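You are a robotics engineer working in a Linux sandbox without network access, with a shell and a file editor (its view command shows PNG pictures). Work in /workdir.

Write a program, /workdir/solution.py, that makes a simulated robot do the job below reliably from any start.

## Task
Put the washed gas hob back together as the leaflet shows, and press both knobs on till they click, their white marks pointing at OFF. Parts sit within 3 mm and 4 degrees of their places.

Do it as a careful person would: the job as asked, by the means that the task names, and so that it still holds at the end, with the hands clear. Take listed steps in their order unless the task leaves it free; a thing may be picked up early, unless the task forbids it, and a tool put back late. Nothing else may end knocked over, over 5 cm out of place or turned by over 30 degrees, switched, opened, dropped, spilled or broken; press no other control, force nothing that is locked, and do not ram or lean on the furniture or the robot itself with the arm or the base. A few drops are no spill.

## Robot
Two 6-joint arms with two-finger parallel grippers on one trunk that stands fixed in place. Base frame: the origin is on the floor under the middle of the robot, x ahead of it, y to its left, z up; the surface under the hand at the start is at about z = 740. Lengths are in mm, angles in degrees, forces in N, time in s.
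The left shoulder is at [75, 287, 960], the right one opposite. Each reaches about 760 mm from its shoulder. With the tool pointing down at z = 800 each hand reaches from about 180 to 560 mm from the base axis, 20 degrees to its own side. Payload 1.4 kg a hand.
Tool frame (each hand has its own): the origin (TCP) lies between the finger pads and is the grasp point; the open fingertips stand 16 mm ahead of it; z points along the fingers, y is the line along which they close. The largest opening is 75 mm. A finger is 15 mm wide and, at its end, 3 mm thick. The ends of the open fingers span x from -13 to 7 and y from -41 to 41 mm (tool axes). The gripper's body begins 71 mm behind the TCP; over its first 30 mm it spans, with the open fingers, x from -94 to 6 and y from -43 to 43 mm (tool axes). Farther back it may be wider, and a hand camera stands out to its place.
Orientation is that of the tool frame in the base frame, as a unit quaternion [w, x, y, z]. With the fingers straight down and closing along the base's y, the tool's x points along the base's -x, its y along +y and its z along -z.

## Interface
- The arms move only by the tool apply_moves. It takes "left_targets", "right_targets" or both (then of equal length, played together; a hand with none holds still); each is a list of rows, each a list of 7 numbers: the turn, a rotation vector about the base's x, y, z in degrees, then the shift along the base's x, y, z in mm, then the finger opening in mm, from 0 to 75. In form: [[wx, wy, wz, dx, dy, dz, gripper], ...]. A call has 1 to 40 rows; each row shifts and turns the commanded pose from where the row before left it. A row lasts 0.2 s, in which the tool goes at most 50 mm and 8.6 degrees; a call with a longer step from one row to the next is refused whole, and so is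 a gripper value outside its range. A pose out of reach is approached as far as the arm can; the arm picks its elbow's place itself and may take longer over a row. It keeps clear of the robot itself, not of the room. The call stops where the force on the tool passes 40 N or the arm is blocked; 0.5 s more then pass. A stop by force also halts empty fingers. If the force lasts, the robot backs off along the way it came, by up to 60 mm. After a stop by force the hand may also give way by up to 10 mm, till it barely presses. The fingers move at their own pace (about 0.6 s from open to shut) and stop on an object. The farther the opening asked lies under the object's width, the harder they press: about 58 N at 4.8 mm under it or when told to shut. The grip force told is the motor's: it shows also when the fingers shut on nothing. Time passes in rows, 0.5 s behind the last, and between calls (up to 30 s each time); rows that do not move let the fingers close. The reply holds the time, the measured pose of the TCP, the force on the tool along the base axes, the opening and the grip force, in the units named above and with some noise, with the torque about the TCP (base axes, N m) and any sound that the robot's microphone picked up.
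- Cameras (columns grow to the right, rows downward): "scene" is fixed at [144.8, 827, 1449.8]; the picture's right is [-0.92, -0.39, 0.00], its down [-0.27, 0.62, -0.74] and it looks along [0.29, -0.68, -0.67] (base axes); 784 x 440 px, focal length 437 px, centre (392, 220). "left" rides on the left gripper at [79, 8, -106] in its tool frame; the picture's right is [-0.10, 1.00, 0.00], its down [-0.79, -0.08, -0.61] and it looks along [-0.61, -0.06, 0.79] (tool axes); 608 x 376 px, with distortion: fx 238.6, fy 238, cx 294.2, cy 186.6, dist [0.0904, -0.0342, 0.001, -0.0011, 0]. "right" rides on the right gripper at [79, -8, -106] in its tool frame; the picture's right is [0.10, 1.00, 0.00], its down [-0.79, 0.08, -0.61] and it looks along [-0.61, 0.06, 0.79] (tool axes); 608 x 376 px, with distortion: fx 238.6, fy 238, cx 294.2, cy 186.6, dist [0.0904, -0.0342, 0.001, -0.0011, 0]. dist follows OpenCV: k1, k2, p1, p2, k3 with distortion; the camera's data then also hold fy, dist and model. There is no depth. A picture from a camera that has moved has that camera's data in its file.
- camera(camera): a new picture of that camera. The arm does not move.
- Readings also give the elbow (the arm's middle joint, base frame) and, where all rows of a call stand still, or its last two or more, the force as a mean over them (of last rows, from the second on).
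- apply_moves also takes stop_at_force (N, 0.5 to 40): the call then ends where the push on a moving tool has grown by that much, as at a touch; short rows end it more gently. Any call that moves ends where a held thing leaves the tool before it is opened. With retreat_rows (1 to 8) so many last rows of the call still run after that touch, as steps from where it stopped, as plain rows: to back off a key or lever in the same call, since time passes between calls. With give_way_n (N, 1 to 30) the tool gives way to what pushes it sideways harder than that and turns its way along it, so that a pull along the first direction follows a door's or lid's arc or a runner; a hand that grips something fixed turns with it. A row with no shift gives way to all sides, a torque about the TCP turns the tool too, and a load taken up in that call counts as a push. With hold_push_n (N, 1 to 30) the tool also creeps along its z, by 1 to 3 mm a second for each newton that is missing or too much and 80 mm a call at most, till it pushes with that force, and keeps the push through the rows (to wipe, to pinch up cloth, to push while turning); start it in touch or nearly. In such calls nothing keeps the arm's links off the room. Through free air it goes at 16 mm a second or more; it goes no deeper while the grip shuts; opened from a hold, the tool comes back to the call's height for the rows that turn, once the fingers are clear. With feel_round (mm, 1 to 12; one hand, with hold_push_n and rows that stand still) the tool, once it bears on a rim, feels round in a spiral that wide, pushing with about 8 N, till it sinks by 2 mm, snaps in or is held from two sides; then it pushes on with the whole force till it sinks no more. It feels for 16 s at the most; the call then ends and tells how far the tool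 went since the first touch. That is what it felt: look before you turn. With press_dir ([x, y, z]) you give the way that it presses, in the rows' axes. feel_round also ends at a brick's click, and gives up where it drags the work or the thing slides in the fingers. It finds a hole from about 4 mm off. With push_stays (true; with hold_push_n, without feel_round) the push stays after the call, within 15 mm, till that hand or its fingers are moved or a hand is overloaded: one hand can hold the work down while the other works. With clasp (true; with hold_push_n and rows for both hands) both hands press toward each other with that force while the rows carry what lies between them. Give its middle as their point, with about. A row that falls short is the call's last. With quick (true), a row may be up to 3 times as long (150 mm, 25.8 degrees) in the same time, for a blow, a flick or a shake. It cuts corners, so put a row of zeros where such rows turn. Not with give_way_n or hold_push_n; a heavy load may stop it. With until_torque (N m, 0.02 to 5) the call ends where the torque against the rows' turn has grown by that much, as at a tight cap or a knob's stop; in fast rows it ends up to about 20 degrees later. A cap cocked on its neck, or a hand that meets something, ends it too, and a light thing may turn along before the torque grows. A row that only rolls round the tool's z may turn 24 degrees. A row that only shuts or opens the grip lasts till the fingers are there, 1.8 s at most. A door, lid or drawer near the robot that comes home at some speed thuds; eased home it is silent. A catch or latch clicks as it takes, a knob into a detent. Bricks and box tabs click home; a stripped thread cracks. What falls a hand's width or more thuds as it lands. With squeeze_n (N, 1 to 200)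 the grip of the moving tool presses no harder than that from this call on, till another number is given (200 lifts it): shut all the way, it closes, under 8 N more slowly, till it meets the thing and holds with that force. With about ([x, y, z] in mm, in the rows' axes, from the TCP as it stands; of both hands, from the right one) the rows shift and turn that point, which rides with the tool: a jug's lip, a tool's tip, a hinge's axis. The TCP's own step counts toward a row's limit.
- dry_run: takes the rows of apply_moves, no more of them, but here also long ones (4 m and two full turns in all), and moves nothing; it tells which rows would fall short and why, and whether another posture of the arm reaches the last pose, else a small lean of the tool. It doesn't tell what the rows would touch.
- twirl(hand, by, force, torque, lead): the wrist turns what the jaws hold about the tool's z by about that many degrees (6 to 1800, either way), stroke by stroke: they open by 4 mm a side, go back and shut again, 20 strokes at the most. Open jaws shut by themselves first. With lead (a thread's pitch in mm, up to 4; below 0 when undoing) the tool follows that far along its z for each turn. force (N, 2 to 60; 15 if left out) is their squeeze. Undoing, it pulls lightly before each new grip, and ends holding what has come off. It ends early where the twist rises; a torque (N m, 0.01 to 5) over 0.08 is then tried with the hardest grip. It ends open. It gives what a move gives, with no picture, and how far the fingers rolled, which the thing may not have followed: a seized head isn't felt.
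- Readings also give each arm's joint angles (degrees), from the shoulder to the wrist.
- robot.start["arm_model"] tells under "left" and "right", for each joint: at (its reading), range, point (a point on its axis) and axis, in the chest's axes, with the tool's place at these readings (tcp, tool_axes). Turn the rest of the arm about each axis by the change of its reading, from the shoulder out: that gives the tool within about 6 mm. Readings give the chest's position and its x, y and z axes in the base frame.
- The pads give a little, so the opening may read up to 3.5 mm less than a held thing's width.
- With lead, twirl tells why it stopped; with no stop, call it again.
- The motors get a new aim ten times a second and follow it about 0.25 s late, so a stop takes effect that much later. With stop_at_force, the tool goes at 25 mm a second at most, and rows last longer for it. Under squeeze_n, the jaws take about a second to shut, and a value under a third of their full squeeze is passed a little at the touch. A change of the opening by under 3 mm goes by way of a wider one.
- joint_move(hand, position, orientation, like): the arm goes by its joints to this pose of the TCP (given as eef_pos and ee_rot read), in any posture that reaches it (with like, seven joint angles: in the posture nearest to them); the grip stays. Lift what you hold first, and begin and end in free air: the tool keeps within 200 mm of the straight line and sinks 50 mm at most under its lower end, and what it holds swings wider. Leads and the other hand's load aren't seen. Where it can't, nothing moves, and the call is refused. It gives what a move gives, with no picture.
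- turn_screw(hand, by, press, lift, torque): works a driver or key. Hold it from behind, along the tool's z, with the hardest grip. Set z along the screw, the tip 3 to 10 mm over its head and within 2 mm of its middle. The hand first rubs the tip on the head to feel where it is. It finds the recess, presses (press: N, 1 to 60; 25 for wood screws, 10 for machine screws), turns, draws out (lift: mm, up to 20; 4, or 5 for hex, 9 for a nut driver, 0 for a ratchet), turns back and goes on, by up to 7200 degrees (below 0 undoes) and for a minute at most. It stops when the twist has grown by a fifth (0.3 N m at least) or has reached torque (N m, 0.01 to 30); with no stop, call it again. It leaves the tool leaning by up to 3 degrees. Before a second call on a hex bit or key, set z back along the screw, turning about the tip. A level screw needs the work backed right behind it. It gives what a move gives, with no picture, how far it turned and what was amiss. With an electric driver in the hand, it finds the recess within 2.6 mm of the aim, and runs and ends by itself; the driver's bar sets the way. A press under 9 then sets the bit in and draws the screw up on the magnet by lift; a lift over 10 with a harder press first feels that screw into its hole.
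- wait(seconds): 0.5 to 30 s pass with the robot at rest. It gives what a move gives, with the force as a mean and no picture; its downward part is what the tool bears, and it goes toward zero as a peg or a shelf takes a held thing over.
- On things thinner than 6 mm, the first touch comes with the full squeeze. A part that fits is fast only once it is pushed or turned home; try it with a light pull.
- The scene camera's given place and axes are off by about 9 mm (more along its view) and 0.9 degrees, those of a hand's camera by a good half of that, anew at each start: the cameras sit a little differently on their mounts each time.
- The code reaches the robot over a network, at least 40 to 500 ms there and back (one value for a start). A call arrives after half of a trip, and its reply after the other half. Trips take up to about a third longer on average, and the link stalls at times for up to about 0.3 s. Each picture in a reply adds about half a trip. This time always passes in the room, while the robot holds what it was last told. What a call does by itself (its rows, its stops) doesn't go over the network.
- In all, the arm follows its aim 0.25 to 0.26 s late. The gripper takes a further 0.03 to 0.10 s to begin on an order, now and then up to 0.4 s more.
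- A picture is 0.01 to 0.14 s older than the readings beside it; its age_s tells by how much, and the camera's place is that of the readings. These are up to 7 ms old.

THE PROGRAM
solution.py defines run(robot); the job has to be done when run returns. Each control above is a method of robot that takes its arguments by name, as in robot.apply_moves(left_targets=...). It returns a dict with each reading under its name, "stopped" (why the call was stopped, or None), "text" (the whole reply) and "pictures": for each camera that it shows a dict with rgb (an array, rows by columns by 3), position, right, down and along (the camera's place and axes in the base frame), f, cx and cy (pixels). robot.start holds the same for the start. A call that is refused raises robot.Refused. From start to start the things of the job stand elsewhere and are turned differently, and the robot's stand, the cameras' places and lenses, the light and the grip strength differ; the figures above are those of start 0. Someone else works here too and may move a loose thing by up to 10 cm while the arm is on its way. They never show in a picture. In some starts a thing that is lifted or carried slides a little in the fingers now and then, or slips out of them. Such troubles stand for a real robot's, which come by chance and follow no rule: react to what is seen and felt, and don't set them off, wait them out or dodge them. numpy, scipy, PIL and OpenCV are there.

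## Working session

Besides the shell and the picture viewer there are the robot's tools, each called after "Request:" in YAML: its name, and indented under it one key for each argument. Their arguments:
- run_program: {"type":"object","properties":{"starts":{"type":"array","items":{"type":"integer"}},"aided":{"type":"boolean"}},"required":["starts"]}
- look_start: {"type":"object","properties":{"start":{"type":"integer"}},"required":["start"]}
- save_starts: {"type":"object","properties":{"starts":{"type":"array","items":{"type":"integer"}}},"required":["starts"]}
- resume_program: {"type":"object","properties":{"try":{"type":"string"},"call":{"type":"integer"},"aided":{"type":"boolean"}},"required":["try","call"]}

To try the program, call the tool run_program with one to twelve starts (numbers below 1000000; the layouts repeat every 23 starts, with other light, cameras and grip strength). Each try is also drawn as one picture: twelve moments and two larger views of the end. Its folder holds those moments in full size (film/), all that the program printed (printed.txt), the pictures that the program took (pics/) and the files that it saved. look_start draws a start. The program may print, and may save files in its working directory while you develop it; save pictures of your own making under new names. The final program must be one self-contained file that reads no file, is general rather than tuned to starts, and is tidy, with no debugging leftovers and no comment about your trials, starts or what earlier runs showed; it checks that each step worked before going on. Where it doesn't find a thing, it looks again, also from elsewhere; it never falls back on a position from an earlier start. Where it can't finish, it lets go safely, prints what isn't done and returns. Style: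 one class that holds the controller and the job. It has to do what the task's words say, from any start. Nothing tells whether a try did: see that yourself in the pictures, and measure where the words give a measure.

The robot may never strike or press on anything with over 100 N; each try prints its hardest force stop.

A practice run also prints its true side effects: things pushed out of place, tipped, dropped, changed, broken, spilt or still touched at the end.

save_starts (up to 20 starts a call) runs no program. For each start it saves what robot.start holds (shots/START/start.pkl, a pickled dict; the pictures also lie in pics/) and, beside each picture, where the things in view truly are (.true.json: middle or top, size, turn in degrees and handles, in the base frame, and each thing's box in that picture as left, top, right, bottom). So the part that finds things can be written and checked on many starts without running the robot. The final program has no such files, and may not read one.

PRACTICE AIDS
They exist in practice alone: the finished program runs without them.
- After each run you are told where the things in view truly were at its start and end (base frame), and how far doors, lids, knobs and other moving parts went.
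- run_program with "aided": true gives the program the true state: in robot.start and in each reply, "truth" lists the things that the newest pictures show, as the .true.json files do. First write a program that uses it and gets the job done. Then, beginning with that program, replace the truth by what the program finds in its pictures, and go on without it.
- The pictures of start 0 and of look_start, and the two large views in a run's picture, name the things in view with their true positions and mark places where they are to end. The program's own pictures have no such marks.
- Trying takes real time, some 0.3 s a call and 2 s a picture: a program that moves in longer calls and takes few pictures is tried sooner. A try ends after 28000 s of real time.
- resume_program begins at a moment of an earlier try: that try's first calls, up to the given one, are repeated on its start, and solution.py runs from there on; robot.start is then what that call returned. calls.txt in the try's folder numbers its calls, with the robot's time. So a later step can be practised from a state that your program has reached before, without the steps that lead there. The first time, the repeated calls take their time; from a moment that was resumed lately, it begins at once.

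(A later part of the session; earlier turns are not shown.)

```bash
cd /workdir; sed -n 1,520p dev/job.py
```

```text
from arm import *
from models import *
# ---------------------------------------------------------------- the controller and the job

BEARINGS = np.arange(0, 360, 10)
TILTS = (-26, -19, -12, -5, 3, 11, 20, 27, 34, 40, 45, 50, 55, 60)
FREE_SIGHT = unit(np.array([0, -.36, 1]))       # a line of sight that the fingers leave free
LYING_FLAT, LYING_ANYHOW = spread((5, 5, 1.5), (.7, .7, 8)), spread((5, 5, 3), (6, 6, 8))
STILL = np.radians([.04, .06, .08, .08, .1, .25])       # joint steps too small to bother with
RUN_UP = np.radians(.9)         # a joint sticks and jumps over shorter ways than this
MOST_BIAS = np.radians([.6, 1.2, 1.5, 1.8, 1, 1])
SHOULDER = np.eye(6)[1]
RELAY_COST = 4.0
HOB_END = 159           # how far from its middle a hand takes hold of the hob
KNOB_REACH = 595        # from a shoulder, for a hand that has to come down behind the pan supports
MOUNT_GUESSES = [(x, y, z) for x, y in ((0, 0), (6, 0), (-6, 0), (0, 6), (0, -6)) for z in range(-24, 25, 8)]

# What each arm looks at first: a point (outward, away, up from the hob's middle), distance, swing and tilt.
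SURVEY = [(20, 0, 0, 270, -25, 25), (70, -20, 0, 230, 25, 35), (40, -40, 0, 260, 0, 10),
          (110, -200, -50, 310, 0, 5), (340, -180, -50, 310, 0, 5), (330, 50, -50, 310, -15, 15)]


class HobAssembly:
    """Puts the hob together. A step that goes wrong raises RuntimeError, and its part is tried anew."""

    def __init__(self, robot):
        self.robot = robot
        self.arms = [self.new_arm("left", 1), self.new_arm("right", -1)]
        self.hob = None         # the hob's pose; all other poses are measured against it
        self.front = None       # the same, turned so that its y points away from the robot
        self.home = None        # that pose as it was at first
        self.hob_moved = False  # whether the hob's pose is only guessed, since a hand has moved it
        self.wall = -BODY_SIDE - 10     # the wall on the right is no nearer than the robot's plate and the parts allow
        self.parts = []
        self.spots = []         # places on the table where a part has lain
        self.lost_at = None     # where a part was last known to be before it went missing
        self.tried = []         # grasps already tried on the part in work
        self.clicked = False    # whether the last thing heard of a knob was that it took hold

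    def new_arm(self, name, side):
        arm = SimpleNamespace(name=name, side=side, shoulder=np.array([60.0, 300 * side, 960]), opening=75, load=None,
                              calibration=EXPECTED.copy(), doubt=np.diag(DOUBT ** 2), sightings=0, finger_sightings=0,
                              play=np.zeros(6), bias=np.radians([0, -.14, 0, -.07, 0, 0]), parked=False, astray=False)
        arm.q = self.joints_in(self.robot.start, arm)
        arm.command = forward(0, arm.q)
        arm.width = self.robot.start[name + "_gripper_width"]
        arm.last_look = forward(arm.shoulder, arm.q)
        arm.mount = inv(arm.last_look) @ camera_pose(self.robot.start["pictures"][name])
        return arm

    # ------------------------------------------------------------ moving

    @staticmethod
    def joints_in(reply, arm):
        """The arm's joint angles in a reply, sharpened by the finer reading of the tool's position."""
        a = reply[arm.name + "_joint angles"]
        q = np.radians([-arm.side * a[0], a[1], a[3], a[4], arm.side * (a[5] - 90), arm.side * a[6]])
        miss = apply(inv(forward(arm.shoulder, q)), reply[arm.name + "_eef_pos"])
        return q + np.linalg.pinv(jacobian(lambda angles: forward(0, angles), q)[:3], .1) @ miss

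    @staticmethod
    def note_joints(arm, q):
        arm.play, arm.q = np.clip(arm.play + (q - arm.q) / PLAY_WIDTH, -1, 1), q

    def tool(self, arm):
        return true_tool(arm, arm.q, arm.calibration)

    def send(self, arm, aims):
        """Leads the arm's command through these joint angles, a row each, in steps as the robot will round them."""
        rows = []
        for aim in aims:
            goal = forward(0, aim)
            turn, shift = np.degrees(rotvec(goal[:3, :3] @ arm.command[:3, :3].T)), (goal - arm.command)[:3, 3]
            pieces = int(max(np.linalg.norm(turn) / 8, np.linalg.norm(shift) / 45)) + 1
            turn, shift = (turn / pieces).round(2), (shift / pieces).round(1)
            arm.command = pose(arm.command[:3, 3] + pieces * shift, rot(np.radians(pieces * turn)) @ arm.command[:3, :3])
            rows += [[*turn.tolist(), *shift.tolist(), float(arm.opening)]] * pieces
        for first in range(0, len(rows), 40):
            trouble = self.heed(arm, self.robot.apply_moves(**{arm.name + "_targets": rows[first:first + 40]}))
            if trouble:
                raise RuntimeError(f"the {arm.name} arm was stopped: {trouble}")

    def heed(self, arm, reply):
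        """Takes the readings from a move's reply, and tells why the move fell short, if it did."""
        self.listen(reply)
        self.note_joints(arm, self.joints_in(reply, arm))
        arm.posture, arm.width, arm.parked = reply[arm.name + "_joint angles"], reply[arm.name + "_gripper_width"], False
        trouble = reply["stopped"] or next((key for key in reply if "hand out of reach" in key), None)
        if trouble:
            arm.command, arm.astray = forward(0, arm.q), True
        return trouble

    def rebase(self, arm):
        """After a stop the arm's command is only roughly known; this commands its present pose outright."""
        arm.command, arm.astray = forward(0, arm.q), False
        turn = np.roll(Rotation.from_matrix(arm.command[:3, :3]).as_quat(), 1)
        self.heed(arm, self.robot.joint_move(hand=arm.name, position=(arm.shoulder + arm.command[:3, 3]).tolist(),
                                             orientation=turn.tolist(), like=list(map(float, arm.posture))))

    def listen(self, reply):
        sounds = str(reply.get("heard"))
        if "snap" in sounds or "pop" in sounds:
            self.clicked = sounds.rfind("snap") > sounds.rfind("pop")
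        return reply

    def relax(self, arm, push=0.0):
        """Eases the aims to where the joints are, so that the hand presses down with no more than so many newtons."""
        self.send(arm, np.linspace(inverse(0, arm.command), arm.q + arm.bias + push * yielding(arm.q, PAD), 8))

    def set_fingers(self, arm, opening):
        arm.opening = opening
        self.heed(arm, self.robot.apply_moves(**{arm.name + "_targets": [[0, 0, 0, 0, 0, 0, float(opening)]] * 2}))

    @staticmethod
    def bearing(arm, q):
        """The aim that holds the joints at these angles, with the load that the hand bears."""
        return q + arm.bias - (0 if arm.load is None else arm.load.kind.weight * yielding(q, arm.grip[:3, 3]))

    def drive(self, arm, waypoints, pace=24, free=True):
        """Moves by the joints through the waypoints, each aimed ahead by its friction, its play and its bias.

        In free air, what a joint misses at the end corrects its bias.
        """
        if arm.astray:
            self.rebase(arm)
        aims = []
        for goal in waypoints:
            sense = np.sign(goal - arm.q) * (np.abs(goal - arm.q) > STILL)
            step = np.abs(sense) * (goal - arm.q - arm.calibration[PLAY] * (sense - arm.play))
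            way = [forward(0, arm.q + share * step) for share in np.linspace(0, 1, 7)]
            count = int(6 * max(max(np.linalg.norm(d[:3]) / pace, np.linalg.norm(d[3:]) / np.radians(pace / 5.5))
                                for d in map(offset, way, way[1:]))) + 1 + 2 * sense.any()
            first, last = (self.bearing(arm, q) + sense * friction_lag(q) for q in (arm.q, arm.q + step))
            aims += [first + (last - first) * (1 - np.cos(np.pi * k / count)) / 2 for k in range(1, count + 1)]
            self.note_joints(arm, arm.q + step)
        end = arm.q
        self.send(arm, aims + aims[-1:])
        if free and np.linalg.norm((forward(0, end) - forward(0, arm.q))[:3, 3]) > 28:
            self.relax(arm)
            raise RuntimeError(f"the {arm.name} hand is held up on its way")
        if free:
            arm.bias = np.clip(arm.bias + .4 * (end - arm.q) * (np.abs(step) > RUN_UP / 2), -MOST_BIAS, MOST_BIAS)

    def trim(self, arm, frame, shift, turn=None):
        """Shifts a frame on the tool a little sideways, and turns it, by the wrist, which moves more finely than the arm."""
        rates, step = rates_of(arm, frame), np.zeros(6)
        if turn is None:
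            step[3:5] = np.linalg.solve(rates[:2, 3:5], shift)
        else:
            step[3:] = np.linalg.solve(rates[[0, 1, 5], 3:], [*shift, np.radians(turn)])
        step *= np.abs(step) > STILL
        run_up = np.sign(step) * np.maximum(np.abs(step), RUN_UP)
        self.drive(arm, [arm.q + step - run_up, arm.q + step], pace=8)

    def rise(self, arm, height):
        self.drive(arm, [self.reachable(arm, lifted(self.tool(arm), height))], pace=8)

    def reachable(self, arm, tool):
        """Joint angles for this pose, or for one drawn back toward the shoulder as far as the arm needs."""
        back = unit((arm.shoulder - tool[:3, 3]) * [1, 1, 0])
        for distance in range(0, 400, 4):
            q = joints_for(arm, pose(back * distance) @ tool)
            if q[2] > JOINT_LOW[2] + np.radians(6):
                break
        return np.clip(q, JOINT_LOW + np.radians(3), JOINT_HIGH - np.radians(3))

    def travel(self, arm, goal):
        """Goes up, across and down to a pose, no higher than needed to keep clear of everything."""
        for other in self.arms:
            if other is not arm and not other.parked and self.hob is not None:
                self.park(other)
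        self.cross(arm, goal)

    def cross(self, arm, goal):
        start, ways = self.tool(arm), []
        for height in np.arange(min(start[2, 3], goal[2, 3]), max(start[2, 3], goal[2, 3], 1000) + 1, 12):
            a, b = (self.reachable(arm, lifted(p, max(height - p[2, 3], 0))) for p in (start, goal))
            tools = [true_tool(arm, a + share * (b - a), arm.calibration) for share in np.linspace(0, 1, 25)]
            gaps = self.clearance(arm, tools, max(arm.width, arm.opening), walls=False)
            ways.append(((np.maximum(28 - gaps, 0) ** 2).sum(), a, b))
            if gaps.min() > 28:
                break
        _, a, b = min(ways, key=lambda way: way[0])
        self.drive(arm, [a, b, self.reachable(arm, goal)], pace=24 if arm.load is None else 18)

    def park(self, arm):
        middle = 0 if self.hob is None else self.hob[1, 3] / 2
        self.cross(arm, pose((220, max(middle + 380 * arm.side, self.wall + 110), 1020), facing(20 * arm.side, 15)))
        arm.parked = True

    def clearance(self, arm, tools, opening, gripped=None, walls=True):
        """For each pose of the tool, the gap between the hand with its load and all else but the part to be gripped."""
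        tools, balls = np.array(tools), hand_balls(arm, opening)
        if self.hob is None:
            return np.full(len(tools), np.inf)
        if arm.load is not None:
            points = apply(arm.grip, arm.load.kind.model.points[::5])
            balls = np.vstack([balls, np.c_[points, np.zeros(len(points))]])
        q = np.array([joints_for(arm, tool) for tool in tools])
        balls = np.tile(np.vstack([balls, np.zeros(4)]), (len(q), 1, 1))
        balls[:, -1] = [wrist_ball(angles) for angles in q]
        p, own = (np.einsum("nij,nkj->nki", t[:, :3, :3], balls[..., :3]) + t[:, None, :3, 3]
                  for t in (tools, np.array([forward(arm.shoulder, angles) for angles in q])))
        x, y, z = np.moveaxis(apply(inv(self.front), p), -1, 0)
        if gripped is not None:
            z[:, :12] += 14     # fingertips are meant to come close to what the part lies on
        things = [apply(self.hob, HOB.points[HOB.points[:, 2] > 8])]
        things += [apply(part.place, part.kind.model.points) for part in self.parts
                   if part is not gripped and part is not arm.load]
        hob = np.linalg.norm(np.maximum([np.abs(x) - HOB_HALF[0], np.abs(y) - HOB_HALF[1], z], 0), axis=0)
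        body = np.linalg.norm(np.maximum([own[..., 0] - BODY_FRONT, own[..., 2] - BODY_TOP], 0), axis=0)
        leaflet = np.maximum(.87 * (HOB_HALF[1] - y) + .5 * (z + PLATE_HEIGHT), np.abs(x) - 270)
        gaps = [z + PLATE_HEIGHT, hob, body, leaflet, cKDTree(np.vstack(things)).query(p, distance_upper_bound=80)[0]]
        gaps += [p[..., 1] - self.wall, 660 - np.abs(x)] * walls
        return (np.min(gaps, axis=0) - balls[..., 3]).min(1)

    def strain(self, arm, tools, point, opening, gripped=None):
        """What speaks against each of these poses: joints near their limits, things near the hand, the point out of sight."""
        q = np.array([joints_for(arm, lifted(tool, 15)) for tool in tools])
        room, gap = room_in_joints(q), np.zeros(len(q))
        if (room > 8).any():
            gap[room > 8] = self.clearance(arm, np.array(tools)[room > 8], opening, gripped)
        x, _, z, _ = (np.array(tools) @ arm.mount[:, 3] + [0, 0, 30, 0]).T
        sight = x + (point[0] - 30 - x) * np.maximum(z - BODY_TOP, 0) / np.maximum(z - point[2], 1)
        cost = (np.maximum([(30 - room) / 12, (16 - gap) / 6, (BODY_FRONT + 10 - sight) / 6], 0) ** 2).sum(0)
        cost += 20 * (gap < 1) + ((q[:, [0, 4, 5]] / [1.5, .8, 1.5]) ** 2).sum(1)
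        return np.where((room > 8) & (gap > -3), cost, np.inf)

    # ------------------------------------------------------------ seeing

    def look(self, arm):
        """Takes a picture with the hand's camera and calibrates the arm on what it shows of the hob."""
        picture = self.listen(self.robot.camera(camera=arm.name))["pictures"][arm.name]
        view, tool = develop(picture), camera_pose(picture) @ inv(arm.mount)
        view.arm, view.q = arm, inverse(arm.shoulder, tool)
        moved = offset(arm.last_look, tool)
        fade = np.ones(len(DOUBT))
        fade[LOCAL] = .85 * np.exp(-np.linalg.norm(moved[:3]) / 80 - np.linalg.norm(moved[3:]) / .3)
        arm.calibration, arm.last_look = arm.calibration * fade, tool
        arm.doubt = arm.doubt * np.outer(fade, fade) + np.diag(DOUBT ** 2 * (1 - fade ** 2))
        self.place_camera(view)
        if arm.finger_sightings < 5 and arm.width > 70:
            self.calibrate_on_fingers(view)
        if self.hob_moved:
            self.track_hob(view)
        else:
            self.calibrate_on_hob(view)
        return view

    @staticmethod
    def camera_at(view, x):
        return true_tool(view.arm, view.q, x) @ nudged(view.arm.mount, x[MOUNT])

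    def place_camera(self, view):
        arm = view.arm
        view.camera, view.tool = self.camera_at(view, arm.calibration), inv(nudged(arm.mount, arm.calibration[MOUNT]))
        view.robot = [(fingers(round(arm.width * 2) / 2), view.tool), (HAND_BODY, view.tool), (BODY, inv(view.camera))]

    def scenery(self, view, but=None, hob=True):
        """The known things in a picture, with their poses in the camera."""
< truncated lines 261-276 >
... """A Kalman update of the arm's calibration by a pose found in the picture."""
        arm, x, info = view.arm, view.arm.calibration, found.info * trust
        for _ in range(2):
            rates = jacobian(place_of, x)
            spreads = rates @ arm.doubt @ rates.T
            miss = offset(place_of(x), found.place) + rates @ (x - arm.calibration)
            x = arm.calibration + arm.doubt @ rates.T @ np.linalg.solve(spreads, miss)
        doubt = arm.doubt - arm.doubt @ rates.T @ np.linalg.solve(np.eye(6) + info @ spreads, info) @ rates @ arm.doubt
        arm.calibration, arm.doubt = x, (doubt + doubt.T) / 2
        self.place_camera(view)

    def calibrate_on_fingers(self, view):
        def tool_in_camera(x):
            return inv(nudged(view.arm.mount, x[MOUNT]))
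        arm, model = view.arm, view.robot[0][0]
        place, prior = self.expectation(arm, tool_in_camera)
        if not arm.finger_sightings:
            tries = [inv(arm.mount @ pose(shift)) for shift in MOUNT_GUESSES]
            tries = [fit(view, model, place, prior, [(HAND_BODY, start)], (16, 10, 6, 4, 3, 2), start) for start in tries]
            view.tool = max(tries, key=lambda found: found.share).place
        found = fit(view, model, place, prior, [(HAND_BODY, view.tool)], (6, 4, 3, 2), view.tool)
        if found.share > .6:
            self.learn(view, tool_in_camera, found, trust=.3)
            arm.finger_sightings += 1
        self.place_camera(view)

    def calibrate_on_hob(self, view):
        def hob_in_camera(x):
            return inv(self.camera_at(view, x)) @ self.hob
        arm, others = view.arm, self.scenery(view, hob=False)
        if self.hob is None and not self.discover_hob(view):
            return
        place, prior = self.expectation(arm, hob_in_camera)
        found = fit(view, HOB, place, prior, others, (4, 3, 2, 2) if arm.sightings > 5 else (9, 6, 4, 3, 2, 2))
        if found.share < .8 and arm.sightings < 6:
            tries = [fit(view, HOB, place, prior, others, start=guess) for guess in hob_guesses(view, view.camera, others)
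                     if np.linalg.norm(offset(place, guess)[3:]) < .5]
            found = max([found, *tries], key=lambda f: f.share * min(f.count, 150))
        elif found.share < .65 and found.seen > 90:
            doubt, arm.doubt = arm.doubt, arm.doubt + np.diag(SURPRISE ** 2)
            wider = fit(view, HOB, *self.expectation(arm, hob_in_camera), others, (12, 8, 5, 3, 2, 2))
            found, arm.doubt = (wider, arm.doubt) if wider.share > max(found.share + .2, .7) else (found, doubt)
        view.hob = found
        if (found.share > .55 and found.count > 25) if arm.sightings > 3 else (found.share > .77 and found.count > 200):
            self.learn(view, hob_in_camera, found)
            arm.sightings += 1

    def discover_hob(self, view):
        tries = [fit(view, HOB, guess, spread(20, 6), view.robot) for guess in hob_guesses(view, view.camera, view.robot)]
        tries = [found for found in tries if found.share > .77 and found.count > 200]
        if tries:
            seen = view.camera @ max(tries, key=lambda found: found.share).place
            self.hob = pose((*seen[:2, 3], TABLE + PLATE_HEIGHT), yaw=yaw_of(seen))
            self.front = self.hob @ pose(yaw=0 if self.hob[0, 1] > 0 else 180)
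        return bool(tries)

    def track_hob(self, view):
        """Measures the hob anew after it has been moved: roughly at first, and then with its parts drawn along."""
        rough = [pose((x, y, 0), yaw=turn) for x, y in ((0, 0), (0, 12), (0, -12), (12, 0), (-12, 0)) for turn in range(-12, 13, 4)]
        for starts in (rough, [pose()]):
            place, others = inv(view.camera) @ self.hob, self.scenery(view, hob=False)
            found = max((fit(view, HOB, place, spread((15, 15, 1), (.3, .3, 8)), others, (12, 8, 5, 3, 2, 2), place @ start)
                         for start in starts), key=lambda f: f.share)
            if found.share > .5 and found.count > 80:
                seen = view.camera @ found.place
                self.move_hob(pose((*seen[:2, 3], self.hob[2, 3]), yaw=yaw_of(seen)) @ inv(self.hob))
        self.hob_moved = found.share < .65 or found.count < 100

    def move_hob(self, change):
        self.hob, self.front = change @ self.hob, change @ self.front
        for part in self.parts:
            if part.seat is not None:
                part.place = change @ part.place

    def look_at(self, arm, point, distance=300, swing=0, tilt=12):
        """Takes a picture of a point from a pose that suits the arm, swung round the point by about so many degrees."""
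        outward = np.degrees(np.arctan2(*(point - arm.shoulder)[1::-1]))
        choices = np.array([(a, t) for a in range(-50, 51, 10) for t in range(-16, 57, 8)])
        tools = [pose(point, facing(outward + a, t)) @ pose(-apply(arm.mount, FREE_SIGHT * distance)) for a, t in choices]
        costs = self.strain(arm, tools, point, 120) / 3 + (((choices - [swing, tilt]) / [14, 10]) ** 2).sum(1)
        if np.isinf(costs.min()):
            return None
        arm.opening = 75
        self.travel(arm, tools[costs.argmin()])
        return self.look(arm)

    def survey(self):
        """Lets each arm find the hob and learn its own errors on it from several sides, and then finds the parts."""
        for arm in self.arms:
            self.park(arm)
        views = []
        for arm in self.arms:
            self.sight_hob(arm)
            for i, (x, y, z, distance, swing, tilt) in enumerate(SURVEY):
                view = self.look_at(arm, apply(self.front, (x * -arm.side, y, z)), distance, swing * arm.side, tilt)
                if i < 3 and arm is self.arms[0]:
                    self.anchor(arm)
                elif i >= 3:
                    views.append(view)
        self.home = self.front
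        self.collect(views, KINDS)

    def sight_hob(self, arm):
        for x, y in ((560, 50), (660, 30), (460, 50), (560, -60), (560, 150), (660, -60), (460, -60)):
            point = np.array([x, y * arm.side, TABLE + PLATE_HEIGHT])
            if self.hob is None:
                self.look_at(arm, point - [40, 0, 0], 380, 15 * arm.side, 20)
            else:
                self.look_at(arm, point + (self.hob[:3, 3] - [560, 0, point[2]]), 330, 15 * arm.side, 20)
            if arm.sightings:
                return
        raise RuntimeError("the hob is not to be seen")

    def anchor(self, arm):
        """Shifts and turns the hob's assumed pose, so that this arm's shoulder comes to stand where it is meant to."""
        base = arm.calibration[BASE]
        change = pose(arm.shoulder) @ inv(pose(arm.shoulder + [*base[:2], 0], yaw=np.degrees(base[5])))
        self.move_hob(change)
        base[:] = offset(pose(arm.shoulder), change @ nudged(pose(arm.shoulder), base))

    def examine(self, view, kind, place, others, prior=LYING_FLAT, reaches=(5, 3, 2, 2), start=None, known=False):
        """Fits a part near this pose in the camera; the result's quality is 0 where it can't be that part."""
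        found = fit(view, kind.model, place, prior, others, reaches, start)
        if not kind.period:
            found.place = found.place @ pose(yaw=-yaw_of(inv(place) @ found.place))
        whole = len(visible_edges(view, kind.model, found.place, ()).points)
        found.quality = 0.0
        if known and found.count >= 10 or found.count >= 20 and colour_fits(view, kind, found.place, others):
            if kind.model is not KNOB or mark_fits(view, found.place):
                found.quality = found.share * min(found.seen / whole / .7, 1)
        return found

    def sight(self, view, slope, kind, place, span, others):
        """Looks for a part within span of this pose in the camera, turned in any way."""
        turns = {0: [0], 90: range(-40, 50, 10), 360: range(0, 360, 45)}[kind.period]
        score, place = max((scan(view, slope, kind.model, place @ pose(yaw=turn), span) for turn in turns),
                           key=lambda result: result[0])
        if score < .25:
            return SimpleNamespace(place=place, quality=0.0)
        if kind.period == 360:
            place = max((scan(view, slope, kind.model, place @ pose(yaw=turn), 6) for turn in range(0, 360, 12)),
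                        key=lambda result: result[0])[1]
            return max((self.examine(view, kind, place @ pose(yaw=turn), others) for turn in (0, 180)), key=lambda f: f.quality)
        return self.examine(view, kind, place, others)

    def sightings(self, view, kind, level):
        """All places on a level plane where the picture seems to show a part of this kind."""
        others = self.scenery(view, hob=level == TABLE)
        slope, eye = slopes(view, others, kind.brass), view.camera[:3, 3]
        uv = np.array([(u, v) for u in range(44, view.grey.shape[1], 87) for v in range(40, view.grey.shape[0] - 80, 70)])
        for ray in np.c_[unbend(view, uv), np.ones(len(uv))] @ view.camera[:3, :3].T:
            at = eye + ray * (eye[2] - level) / max(-ray[2], .01)
            distance = np.linalg.norm(at - eye)
            if distance < 460:
                found = self.sight(view, slope, kind, inv(view.camera) @ pose(at), .16 * distance ** 2 / (eye[2] - level), others)
                place = view.camera @ found.place
                x, y = apply(inv(self.front), place[:3, 3])[:2]
                on_hob = (np.abs([x, y]) < HOB_HALF).all()
                on_table = abs(x) < 580 and y < (280 if abs(x) > 200 else 125) and not on_hob
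                if (on_table and found.quality > .5) if level == TABLE else (on_hob and found.quality > .65):
                    quality = found.quality * share_in_frame(view, kind.model, found.place) - distance / 3000
                    if quality > .2:
                        yield SimpleNamespace(kind=kind, place=place, seat=None, flat=level == TABLE, quality=quality)

    def collect(self, views, kinds, levels=(TABLE,), earlier=()):
        """Adds the missing parts, the clearest first, from what these pictures show and from an earlier list."""
        seen = [part for view in views if view for kind in kinds if self.missing(kind) for level in levels
                for part in self.sightings(view, kind, level)]
        for part in earlier:
            part.quality *= .8
        for part in sorted([*seen, *earlier], key=lambda part: -part.quality):
            if self.missing(part.kind) and self.is_free(part.kind, part.place, share=.7):
                self.parts.append(part)
                self.wall = min(self.wall, part.place[1, 3] - min(part.kind.radius, 70) - 10)

    def missing(self, kind):
        return len(kind.seats) - sum(part.kind is kind for part in self.parts)

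    def is_free(self, kind, place, but=None, share=1.0):
        return all(np.linalg.norm((part.place - place)[:2, 3]) > share * (min(part.kind.radius, 75) + min(kind.radius, 75))
                   for part in self.parts if part is not but and part.seat is None)

    def search(self, kind, near=None):
        """Looks for a missing part: first round its last place, then everywhere, taking stock of all loose parts anew."""
        def view_of(point, swing):
            return self.look_at(min(self.arms, key=lambda arm: np.linalg.norm(arm.shoulder - point)), point, 300, swing)

        levels = TABLE, TABLE + PLATE_HEIGHT
        for swing in (0, 30, -30) * (near is not None):
            self.collect([view_of(near, swing)], [kind], {*levels, levels[1] + kind.seats[0][2, 3]})
            if not self.missing(kind):
                return
        for swing, outward, away in ((20, 60, -50), (-20, -40, 50), (0, 70, 20)):
            views = [view_of(apply(self.front, ((x + outward) * side, y + away, z)), swing * side)
                     for side in (1, -1) for x, y, z, *_ in SURVEY[2:]]
            loose = [part for part in self.parts if part.seat is None]
            self.parts = [part for part in self.parts if part.seat is not None]
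            self.collect(views, KINDS, levels, loose)
            if not self.missing(kind):
                return
        raise RuntimeError(f"a {kind.name} is not to be found")

    def forget(self, part):
        """Drops a part that has gone from the list, so that it is searched for."""
        self.parts = [other for other in self.parts if other is not part]
        self.lost_at = part.place[:3, 3]

    def track(self, view, part, span=10):
        """Measures a lying part anew, and tells whether it could, since the robot itself may be in the way."""
        if view is None or share_in_sight(view, part.kind.model, inv(view.camera) @ part.place, view.robot[-1:]) < .5:
            return False
        others, place = self.scenery(view, but=part), inv(view.camera) @ part.place
        found = self.examine(view, part.kind, place, others, LYING_FLAT if part.flat else LYING_ANYHOW, known=True)
        if found.quality < .6:
            again = self.sight(view, slopes(view, view.robot, part.kind.brass), part.kind, place, span, others)
            found = max(found, again, key=lambda f: f.quality)
        if found.quality < .35:
            self.forget(part)
            raise RuntimeError(f"the {part.kind.name} is not where it was")
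        part.place = view.camera @ found.place
        return True

    def track_load(self, view):
        """Measures how the held part sits in the fingers; it may have slid between the pads or turned about them."""
        arm, kind = view.arm, view.arm.load.kind
        others, place = self.scenery(view, but=arm.load), view.tool @ arm.first_grip

        def moved(x):
            return nudged(pose(PAD), x) @ inv(pose(PAD)) @ arm.first_grip

        rates = jacobian(moved, np.zeros(6))
        steady, loose = (np.linalg.inv(rates @ np.linalg.inv(give) @ rates.T)
                         for give in (spread(.6, 1.2), spread((3, .7, 4), (3, 8, 3))))
        found = self.examine(view, kind, place, others, steady, start=view.tool @ arm.grip, known=True)
        if found.quality < .85 * arm.best_quality:
            starts = [view.tool @ moved(np.array([x, 0, z, 0, np.radians(turn), 0]))
                      for x, z, turn in ((0, 0, 0), (0, 5, 0), (4, 3, 0), (-4, 3, 0), (0, 0, 10), (0, 0, -10))]
            slid = max((self.examine(view, kind, place, others, loose, (9, 6, 4, 3, 2, 2), start, known=True)
                        for start in starts), key=lambda f: f.quality)
            # A gleaming part looks nearer than it is, so a slide upward needs better proof.
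            risen = view.camera[2, :3] @ (apply(slid.place @ inv(arm.first_grip), PAD) - apply(view.tool, PAD))
            if slid.quality > max(found.quality + np.interp(risen, [.5, 3], [.12, .4]), .5):
                found, arm.first_grip = slid, inv(view.tool) @ slid.place
        if found.quality > .4:
            arm.grip, arm.best_quality = inv(view.tool) @ found.place, max(found.quality, .95 * arm.best_quality)
```

```bash
cd /workdir; sed -n 258,280p dev/job.py; echo ......; sed -n 520,879p dev/job.py
```

```text
    def scenery(self, view, but=None, hob=True):
        """The known things in a picture, with their poses in the camera."""
        arm, things = view.arm, list(view.robot)
        if hob:
            things.append((HOB, inv(view.camera) @ self.hob))
        for part in self.parts:
            if part is not but:
                things.append((part.kind.model, view.tool @ arm.grip if part is arm.load else inv(view.camera) @ part.place))
        return things

    @staticmethod
    def expectation(arm, place_of):
        """A pose that depends on the calibration, and the information matrix of that forecast."""
        rates = jacobian(place_of, arm.calibration)
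        return place_of(arm.calibration), np.linalg.inv(rates @ arm.doubt @ rates.T)

    def learn(self, view, place_of, found, trust=1.0):
        """A Kalman update of the arm's calibration by a pose found in the picture."""
        arm, x, info = view.arm, view.arm.calibration, found.info * trust
        for _ in range(2):
            rates = jacobian(place_of, x)
            spreads = rates @ arm.doubt @ rates.T
......
            arm.grip, arm.best_quality = inv(view.tool) @ found.place, max(found.quality, .95 * arm.best_quality)

    # ------------------------------------------------------------ planning

    def grasp_costs(self, part, place, any_bearing=False):
        """The strain of each grasp of the part at this place, by arm, grip, tilt and bearing."""
        kind = part.kind
        costs = np.full((2, len(kind.grips), len(TILTS), len(BEARINGS)), np.inf)
        for a, arm in enumerate(self.arms):
            outward = np.degrees(np.arctan2(*(place[:3, 3] - arm.shoulder)[1::-1]))
            usable = np.abs(wrap(yaw_of(place) + BEARINGS - outward)) < 110
            if kind.period == 90 and not any_bearing:
                usable &= BEARINGS % 90 == 0
            for g, grip in enumerate(kind.grips):
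                tools = [grasp_pose(kind, place[:3, 3], yaw_of(place) + bearing, tilt, grip)
                         for tilt in TILTS for bearing in BEARINGS[usable]]
                costs[a, g][:, usable] = self.strain(arm, tools, place[:3, 3], kind.opening, part).reshape(len(TILTS), -1)
        return costs + ((np.array(TILTS)[:, None] - 12) / 35) ** 2

    def plan(self, part, seat):
        """Chooses the grasp and the part's next pose: its seat, or a spot from which it can be gripped better."""
        kind, count = part.kind, len(BEARINGS)
        turned = (np.arange(count)[:, None] + np.arange(count)) % count

        def carries(start, end):
            return start[..., None] + end[..., turned]      # by arm, grip, tilt, bearing and turn

        still_to_turn = np.where(BEARINGS % (kind.period or 10) == 0, 0, np.inf)
        here, there = self.grasp_costs(part, part.place), self.grasp_costs(part, seat)
        for a, azimuth, tilt in self.tried:
            here[a] += 4 * np.exp(-(wrap(yaw_of(part.place) + BEARINGS - azimuth) / 20) ** 2
                                  - ((np.array(TILTS)[:, None] - tilt) / 15) ** 2)
        there += np.maximum(-5 - np.array(TILTS)[:, None], 0) / 7       # leaning back, the camera judges heights badly
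        options = [(carries(here, there) + still_to_turn, seat)]
        if options[0][0].min() > RELAY_COST + 2:
            spots = [place for radius, place in self.spots if radius > kind.radius - 15] + [part.place]
            spots += [self.hob @ pose((0, SPINDLES[0][1], 0))] * int(kind.radius < 35)
            for spot in spots:
                if self.is_free(kind, spot, but=part, share=1.2) or spot is part.place:
                    spot = pose(spot[:3, 3])
                    between = self.grasp_costs(part, spot, any_bearing=True)
                    onward = (carries(between, there).min((0, 1, 2, 3)) + still_to_turn[turned]).min(1)
                    options.append((carries(here, between) + onward + RELAY_COST, spot))
        costs, site = min(options, key=lambda option: option[0].min())
        if np.isinf(costs.min()):
            raise RuntimeError(f"no grasp brings the {kind.name} to its place")
        a, g, t, b, turn = np.unravel_index(costs.argmin(), costs.shape)
        self.tried.append((a, yaw_of(part.place) + BEARINGS[b], TILTS[t]))
        return SimpleNamespace(arm=self.arms[a], grip=kind.grips[g], tilt=TILTS[t], bearing=BEARINGS[b], cost=costs.min(),
                               target=site @ pose(yaw=BEARINGS[turn]), final=site is seat)

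    # ------------------------------------------------------------ handling

    def pick(self, part, plan):
        arm, kind, planned = plan.arm, part.kind, part.place

        def grasp(height=0.0):
            return lifted(grasp_pose(kind, part.place[:3, 3], yaw_of(part.place) + plan.bearing, plan.tilt, plan.grip), height)

        def follow(view, span):
            seen = self.track(view, part, span)
            if np.linalg.norm(offset(planned, part.place)[:3]) > 20 or abs(wrap(yaw_of(part.place) - yaw_of(planned))) > 12:
                raise RuntimeError(f"the {kind.name} lies elsewhere than planned")
            return seen

        def hover():
            arm.opening = kind.opening
            self.travel(arm, grasp(over + 28))

        over = kind.height - kind.tip
        hover()
        if not follow(self.look(arm), 25):
            follow(self.look_at(arm, part.place[:3, 3], 260), 25)
            hover()
        self.drive(arm, [self.reachable(arm, grasp(over + 10))], pace=8)
        self.drive(arm, [self.reachable(arm, grasp())], pace=8)
        for step in range(5):
            follow(self.look(arm), 10)
            miss = (self.tool(arm) - grasp())[:3, 3]
            if abs(miss[2]) > 1.3 + .3 * step or np.hypot(*miss[:2]) > 4:
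                self.drive(arm, [self.reachable(arm, grasp(12)), self.reachable(arm, grasp())], pace=8)
            elif np.hypot(*miss[:2]) > 2 + .3 * step:
                self.trim(arm, pose(PAD), -miss[:2])
            else:
                break
        self.set_fingers(arm, 0)
        if not -4.5 < arm.width - kind.width < 3 or arm.width < 1.5:
            self.forget(part)
            raise RuntimeError(f"the fingers closed to {arm.width} mm on the {kind.name}")
        arm.load, arm.grip = part, inv(self.tool(arm)) @ part.place
        arm.grip[1, 3] = (inv(grasp()) @ part.place)[1, 3]
        arm.first_grip, arm.best_quality = arm.grip, .9
        if part.flat:
            self.spots.append((kind.radius, part.place))
        self.rise(arm, 25)
        self.track_load(self.look(arm))

    def holding(self, arm, target, height):
        """The joint angles that put the held part so high over its target."""
        return self.reachable(arm, lifted(target, height) @ inv(arm.grip))

    def height_over(self, arm, target):
        return (self.tool(arm) @ arm.grip - target)[2, 3]

    def line_up(self, arm, mouth):
        """Poises the held part a little over this pose, so that the shoulder alone will lower it there."""
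        kind = arm.load.kind
        for step in range(8):
            self.track_load(self.look(arm))
            held, sinking = self.tool(arm) @ arm.grip, rates_of(arm, arm.grip)[:3, 1]
            height = self.height_over(arm, mouth)
            miss = (held - mouth)[:2, 3] - sinking[:2] * height / sinking[2]
            turn = wrap(yaw_of(mouth) - yaw_of(held)) if kind.period else None
            error = np.hypot(*miss) + abs(np.radians(turn or 0)) * kind.radius
            if error > 4 or not 3 < height < 13 or lean_of(held) > 3.5:
                poised = self.holding(arm, mouth, 0) + SHOULDER * 8 / sinking[2]
                self.drive(arm, [self.holding(arm, mouth, 20)] * int(height < 16) + [poised], pace=8)
            elif error > .7 + .1 * step:
                self.trim(arm, arm.grip, -miss, turn)
            else:
                break

    def lower(self, arm, target, mouth=None):
        """Lowers the held part, by the shoulder alone till it is in its seat's mouth, and then straight down until it rests."""
        height, entered = self.height_over(arm, target), arm.q
        if mouth is not None:
            height, entered = mouth - 3, arm.q + SHOULDER * (mouth - 3 - height) / rates_of(arm, arm.grip)[2, 1]
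        for _ in range(4):
            way = self.holding(arm, target, max(height - 12, -6)) - self.holding(arm, target, height)
            self.drive(arm, [entered, entered + way], pace=4, free=False)
            before, height, entered = height, self.height_over(arm, target), arm.q
            if height < 1 or before - height < 2:
                break

    def press_home(self, arm):
        """Presses the held knob straight down, harder and harder, until it clicks."""
        rest, give = arm.q + arm.bias, yielding(arm.q, arm.grip[:3, 3])
        for force in range(7, 26, 3):
            if not self.clicked:
                self.send(arm, [rest + give * (force - less) for less in (2, 1, 0, 0, 0)])
        return self.clicked

    def lay_down(self, arm, spot):
        """Lays the held part on a flat spot."""
        self.travel(arm, lifted(spot, 25) @ inv(arm.grip))
        self.track_load(self.look(arm))
        self.drive(arm, [self.holding(arm, spot, 8)], pace=8)
        self.lower(arm, spot)
        self.track_load(self.look(arm))
        arm.load.flat = True
        self.release(arm)

    def insert(self, arm, seat):
        """Puts the held part into its seat. Where it lands on the rim, the next try makes up for the miss."""
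        kind = arm.load.kind
        mouth = lifted(seat, kind.engage)
        self.travel(arm, lifted(mouth, 25) @ inv(arm.grip))
        for _ in range(5):
            self.line_up(arm, mouth)
            self.lower(arm, seat, kind.engage)
            self.track_load(self.look(arm))
            miss = (self.tool(arm) @ arm.grip - seat)[:3, 3]
            if (miss[2] < 3 or self.clicked) and (kind.model is not KNOB or self.press_home(arm)):
                arm.load.flat = False
                return self.release(arm)
            mouth[:2, 3] -= miss[:2] * min(.6, 1 / np.hypot(*miss[:2]))
            self.drive(arm, [self.holding(arm, mouth, 20)], pace=8)
        raise RuntimeError(f"the {kind.name} does not go down into its place")

    def release(self, arm):
        part = arm.load
        self.relax(arm, 3 * self.clicked)       # a knob that has clicked must not be tugged at
        part.place, arm.load = self.tool(arm) @ arm.grip, None
        self.set_fingers(arm, min(part.kind.width + 14, 75))
        self.rise(arm, part.kind.height - part.kind.tip + 25)

    def measure_in_seat(self, view, part, seat):
        """Measures a part at its seat. Gives the quality of the find, and whether it puts the part amiss."""
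        kind, others, place = part.kind, self.scenery(view, but=part), inv(view.camera) @ seat
        snug = self.examine(view, kind, place, others, spread(.7, 1), (3, 2, 2), known=True)
        starts = [inv(view.camera) @ part.place] + [place @ pose(yaw=turn) for turn in (-10, 10) * (kind.period == 360)]
        loose = max((self.examine(view, kind, place, others, LYING_ANYHOW, (8, 5, 3, 2, 2), start, known=True)
                     for start in starts), key=lambda f: f.quality)
        found = loose if loose.quality > max(snug.quality + .12, .45) else snug
        part.place, miss = view.camera @ found.place, offset(place, found.place)
        return found.quality, np.linalg.norm(miss[:3]) > 2.6 or np.degrees(np.linalg.norm(miss[3:])) > 3.3

    def is_seated(self, arm, part, seat):
        """Whether the part that went down into its seat still looks right; in doubt, a second view decides."""
        quality, amiss = self.measure_in_seat(self.look(arm), part, seat)
        if amiss or quality < .45:
            view = self.look_at(arm, seat[:3, 3], 220)
            amiss = self.measure_in_seat(view, part, seat)[1] if view else amiss
        return not amiss

    def recover(self, arm):
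        """After a mishap: lays down what the hand still holds, and takes the open hand up."""
        part = arm.load
        if part is not None and arm.width > max(part.kind.width - 5, 1.5):
            spots = [place for radius, place in self.spots if radius >= part.kind.radius]
            try:
                self.rise(arm, 30)
                self.lay_down(arm, part.place if part.flat else spots[-1])
            finally:
                if arm.load is not None:
                    self.release(arm)
        elif not arm.parked:
            if part is not None:
                part.place, arm.load = self.tool(arm) @ arm.grip, None
                self.forget(part)
            self.set_fingers(arm, max(arm.opening, min(arm.width + 14, 75)))
            self.rise(arm, 40)

    # ------------------------------------------------------------ a hob whose spindles are out of reach

    def draw_near(self):
        """Tells whether the spindles are in reach. If not, lays a part aside or, once all is clear, pulls the hob nearer."""
        spindles = [apply(self.home @ inv(self.front) @ self.hob, (*at, 0)) for at in SPINDLES]
        way = max(min(np.hypot(*(at - arm.shoulder)[:2]) for arm in self.arms) for at in spindles) - KNOB_REACH
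        if way < 15:
            return True
        goal = self.home @ pose((0, -way - 15, 0))

        def in_the_way(place):
            x, y = apply(inv(goal), place[:3, 3])[:2]
            return abs(x) < HOB_HALF[0] + 60 and -y < HOB_HALF[1] + 120

        self.spots = [(radius, place) for radius, place in self.spots if not in_the_way(place)]
        for kind, index in STEPS[-4:]:
            part = self.part_for(kind, index)
            if in_the_way(part.place):
                self.lay_aside(part, self.hob @ kind.seats[index])
                return False
        return self.walk_hob(goal, -1)

    def lay_aside(self, part, seat):
        """Takes a part to the free spot that is nearest to its seat; a wide spot has room for two."""
        spots = [pose(place[:3, 3] + shift * (radius > 50) * self.front[:3, 1], yaw=yaw_of(part.place))
                 for radius, place in self.spots for shift in (-35, 35)]
        spots = [spot for spot in spots if self.is_free(part.kind, spot, share=1.5)]
        if not spots:
            raise RuntimeError(f"there is no room to lay the {part.kind.name} aside")
        self.relay(part, self.plan(part, min(spots, key=lambda spot: np.linalg.norm((spot - seat)[:3, 3]))))

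    def walk_hob(self, goal, sense):
        """Tells whether the hob has come to this pose. If not, pulls (sense -1) or pushes (1) the end that lags behind."""
        def lag(arm):
            return sense * (apply(inv(self.front) @ goal, (-HOB_END * arm.side, 0, 0)))[1]

        for arm in self.arms:
            if self.hob_moved:
                self.look_at(arm, self.hob[:3, 3], 300, 0, 20)
        if self.hob_moved:
            raise RuntimeError("the hob is not where it was moved to")
        arm = max(self.arms, key=lag)
        if lag(arm) < 18:
            return True
        if sense < 0:
            socket = min(apply(self.hob, np.c_[SOCKETS, np.zeros(8)]), key=lambda at: np.linalg.norm(at - arm.shoulder))
            touch = grasp_pose(SimpleNamespace(tip=-1), socket, yaw_of(self.front) + 90, 55, (2, 0, 0))
            off, arm.opening = np.array([0, 0, 15]), 36
        else:       # with the hand on its side, nothing but the fingertips meets the hob
            touch = self.front @ pose((-HOB_END * arm.side, -HOB_HALF[1], -22), facing(90, 55))
            touch = touch @ pose((0, 0, -FINGERTIP), yaw=90 * arm.side)
            off, arm.opening = -15 * self.front[:3, 1], 3
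        self.travel(arm, pose(2 * off) @ touch)
        for share in (1, 0):
            self.look(arm)
            self.drive(arm, [self.reachable(arm, pose(share * off) @ touch)], pace=8)
        if sense < 0:
            self.set_fingers(arm, 0)
            if not 12 < arm.width < 21:
                raise RuntimeError(f"the fingers closed to {arm.width} mm on the hob's socket")
        self.shove(arm, sense, min(lag(arm), 75))
        self.set_fingers(arm, 36 if sense < 0 else 3)
        self.drive(arm, [self.reachable(arm, pose(2.5 * off) @ self.tool(arm))], pace=8)
        self.look_at(arm, self.hob[:3, 3], 300, 0, 20)
        return False

    def shove(self, arm, sense, way):
        """Slides one end of the hob with the hand that touches it, leaning on harder until it yields."""
        start, heading, force, moved = self.tool(arm), sense * self.front[:3, 1], 4, np.zeros(3)
        pivot, effort = self.front @ pose((HOB_HALF[0] * arm.side, 0, 0)), heading + [0, 0, .5 if sense < 0 else -.1]
        self.hob_moved = True
        while moved @ heading < way - 3 and abs(moved[2]) < 10 and force < 21:
            q = self.reachable(arm, pose(moved * [1, 1, 0] + 8 * heading) @ start)
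            self.send(arm, np.linspace(inverse(0, arm.command), q + arm.bias + force * yielding(q, PAD, effort), 5))
            step = (self.tool(arm) - start)[:3, 3] - moved
            moved, force = moved + step, force + 2 * (step @ heading < 4)
            turn = np.degrees(step @ self.front[:3, 1] / (HOB_HALF[0] + HOB_END))
            self.move_hob(pivot @ pose(yaw=-arm.side * turn) @ inv(pivot))
        self.relax(arm)

    # ------------------------------------------------------------ the job

    def part_for(self, kind, index):
        """The loose part that is meant for this seat."""
        if self.missing(kind):
            self.search(kind, self.lost_at)
        return max((part for part in self.parts if part.kind is kind and part.seat is None),
                   key=lambda part: (not part.flat, apply(inv(self.hob), part.place[:3, 3])[0] * kind.seats[index][0, 3]))

    def relay(self, part, plan):
        self.pick(part, plan)
        self.lay_down(plan.arm, plan.target)
        self.tried = []
        self.track(self.look(plan.arm), part)

    def advance(self, kind, index):
        """Carries a part one leg toward its seat, and tells whether it is then seated."""
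        part = self.part_for(kind, index)
        plan, self.clicked = self.plan(part, self.hob @ kind.seats[index]), False
        if plan.final:
            self.pick(part, plan)
            self.insert(plan.arm, plan.target)
            if self.is_seated(plan.arm, part, plan.target) and (kind.model is not KNOB or self.clicked):
                part.seat = index
        else:
            self.relay(part, plan)
        return part.seat is not None

    def persist(self, step, *arguments):
        """Repeats a step until it tells that it is done, clearing up after each mishap."""
        self.tried, troubled = [], False
        for _ in range(14):
            try:
                for arm in self.arms * troubled:
                    self.recover(arm)
                troubled = False
                if step(*arguments):
                    return True
            except (RuntimeError, self.robot.Refused) as trouble:
                print(f"Trying again: {trouble}")
                troubled = True
        return False

    def install(self, kind, index):
        if kind.model is SUPPORT and index == 0:
            self.persist(self.draw_near)
        return self.persist(self.advance, kind, index)

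    def run(self):
        steps = list(STEPS)
        try:
            self.survey()
            while steps and self.install(*steps[0]):
                steps.pop(0)
            for arm in self.arms:
                self.recover(arm)
            if not self.persist(self.walk_hob, self.home, 1):
                print("The hob could not be pushed back to its place.")
            for arm in self.arms:
                self.park(arm)
        except (RuntimeError, self.robot.Refused) as trouble:
            print(f"Giving up: {trouble}")
        print("Not in place: " + ", ".join(kind.name for kind, _ in steps) if steps else "The hob is put together.")


def run(robot):
    HobAssembly(robot).run()
```

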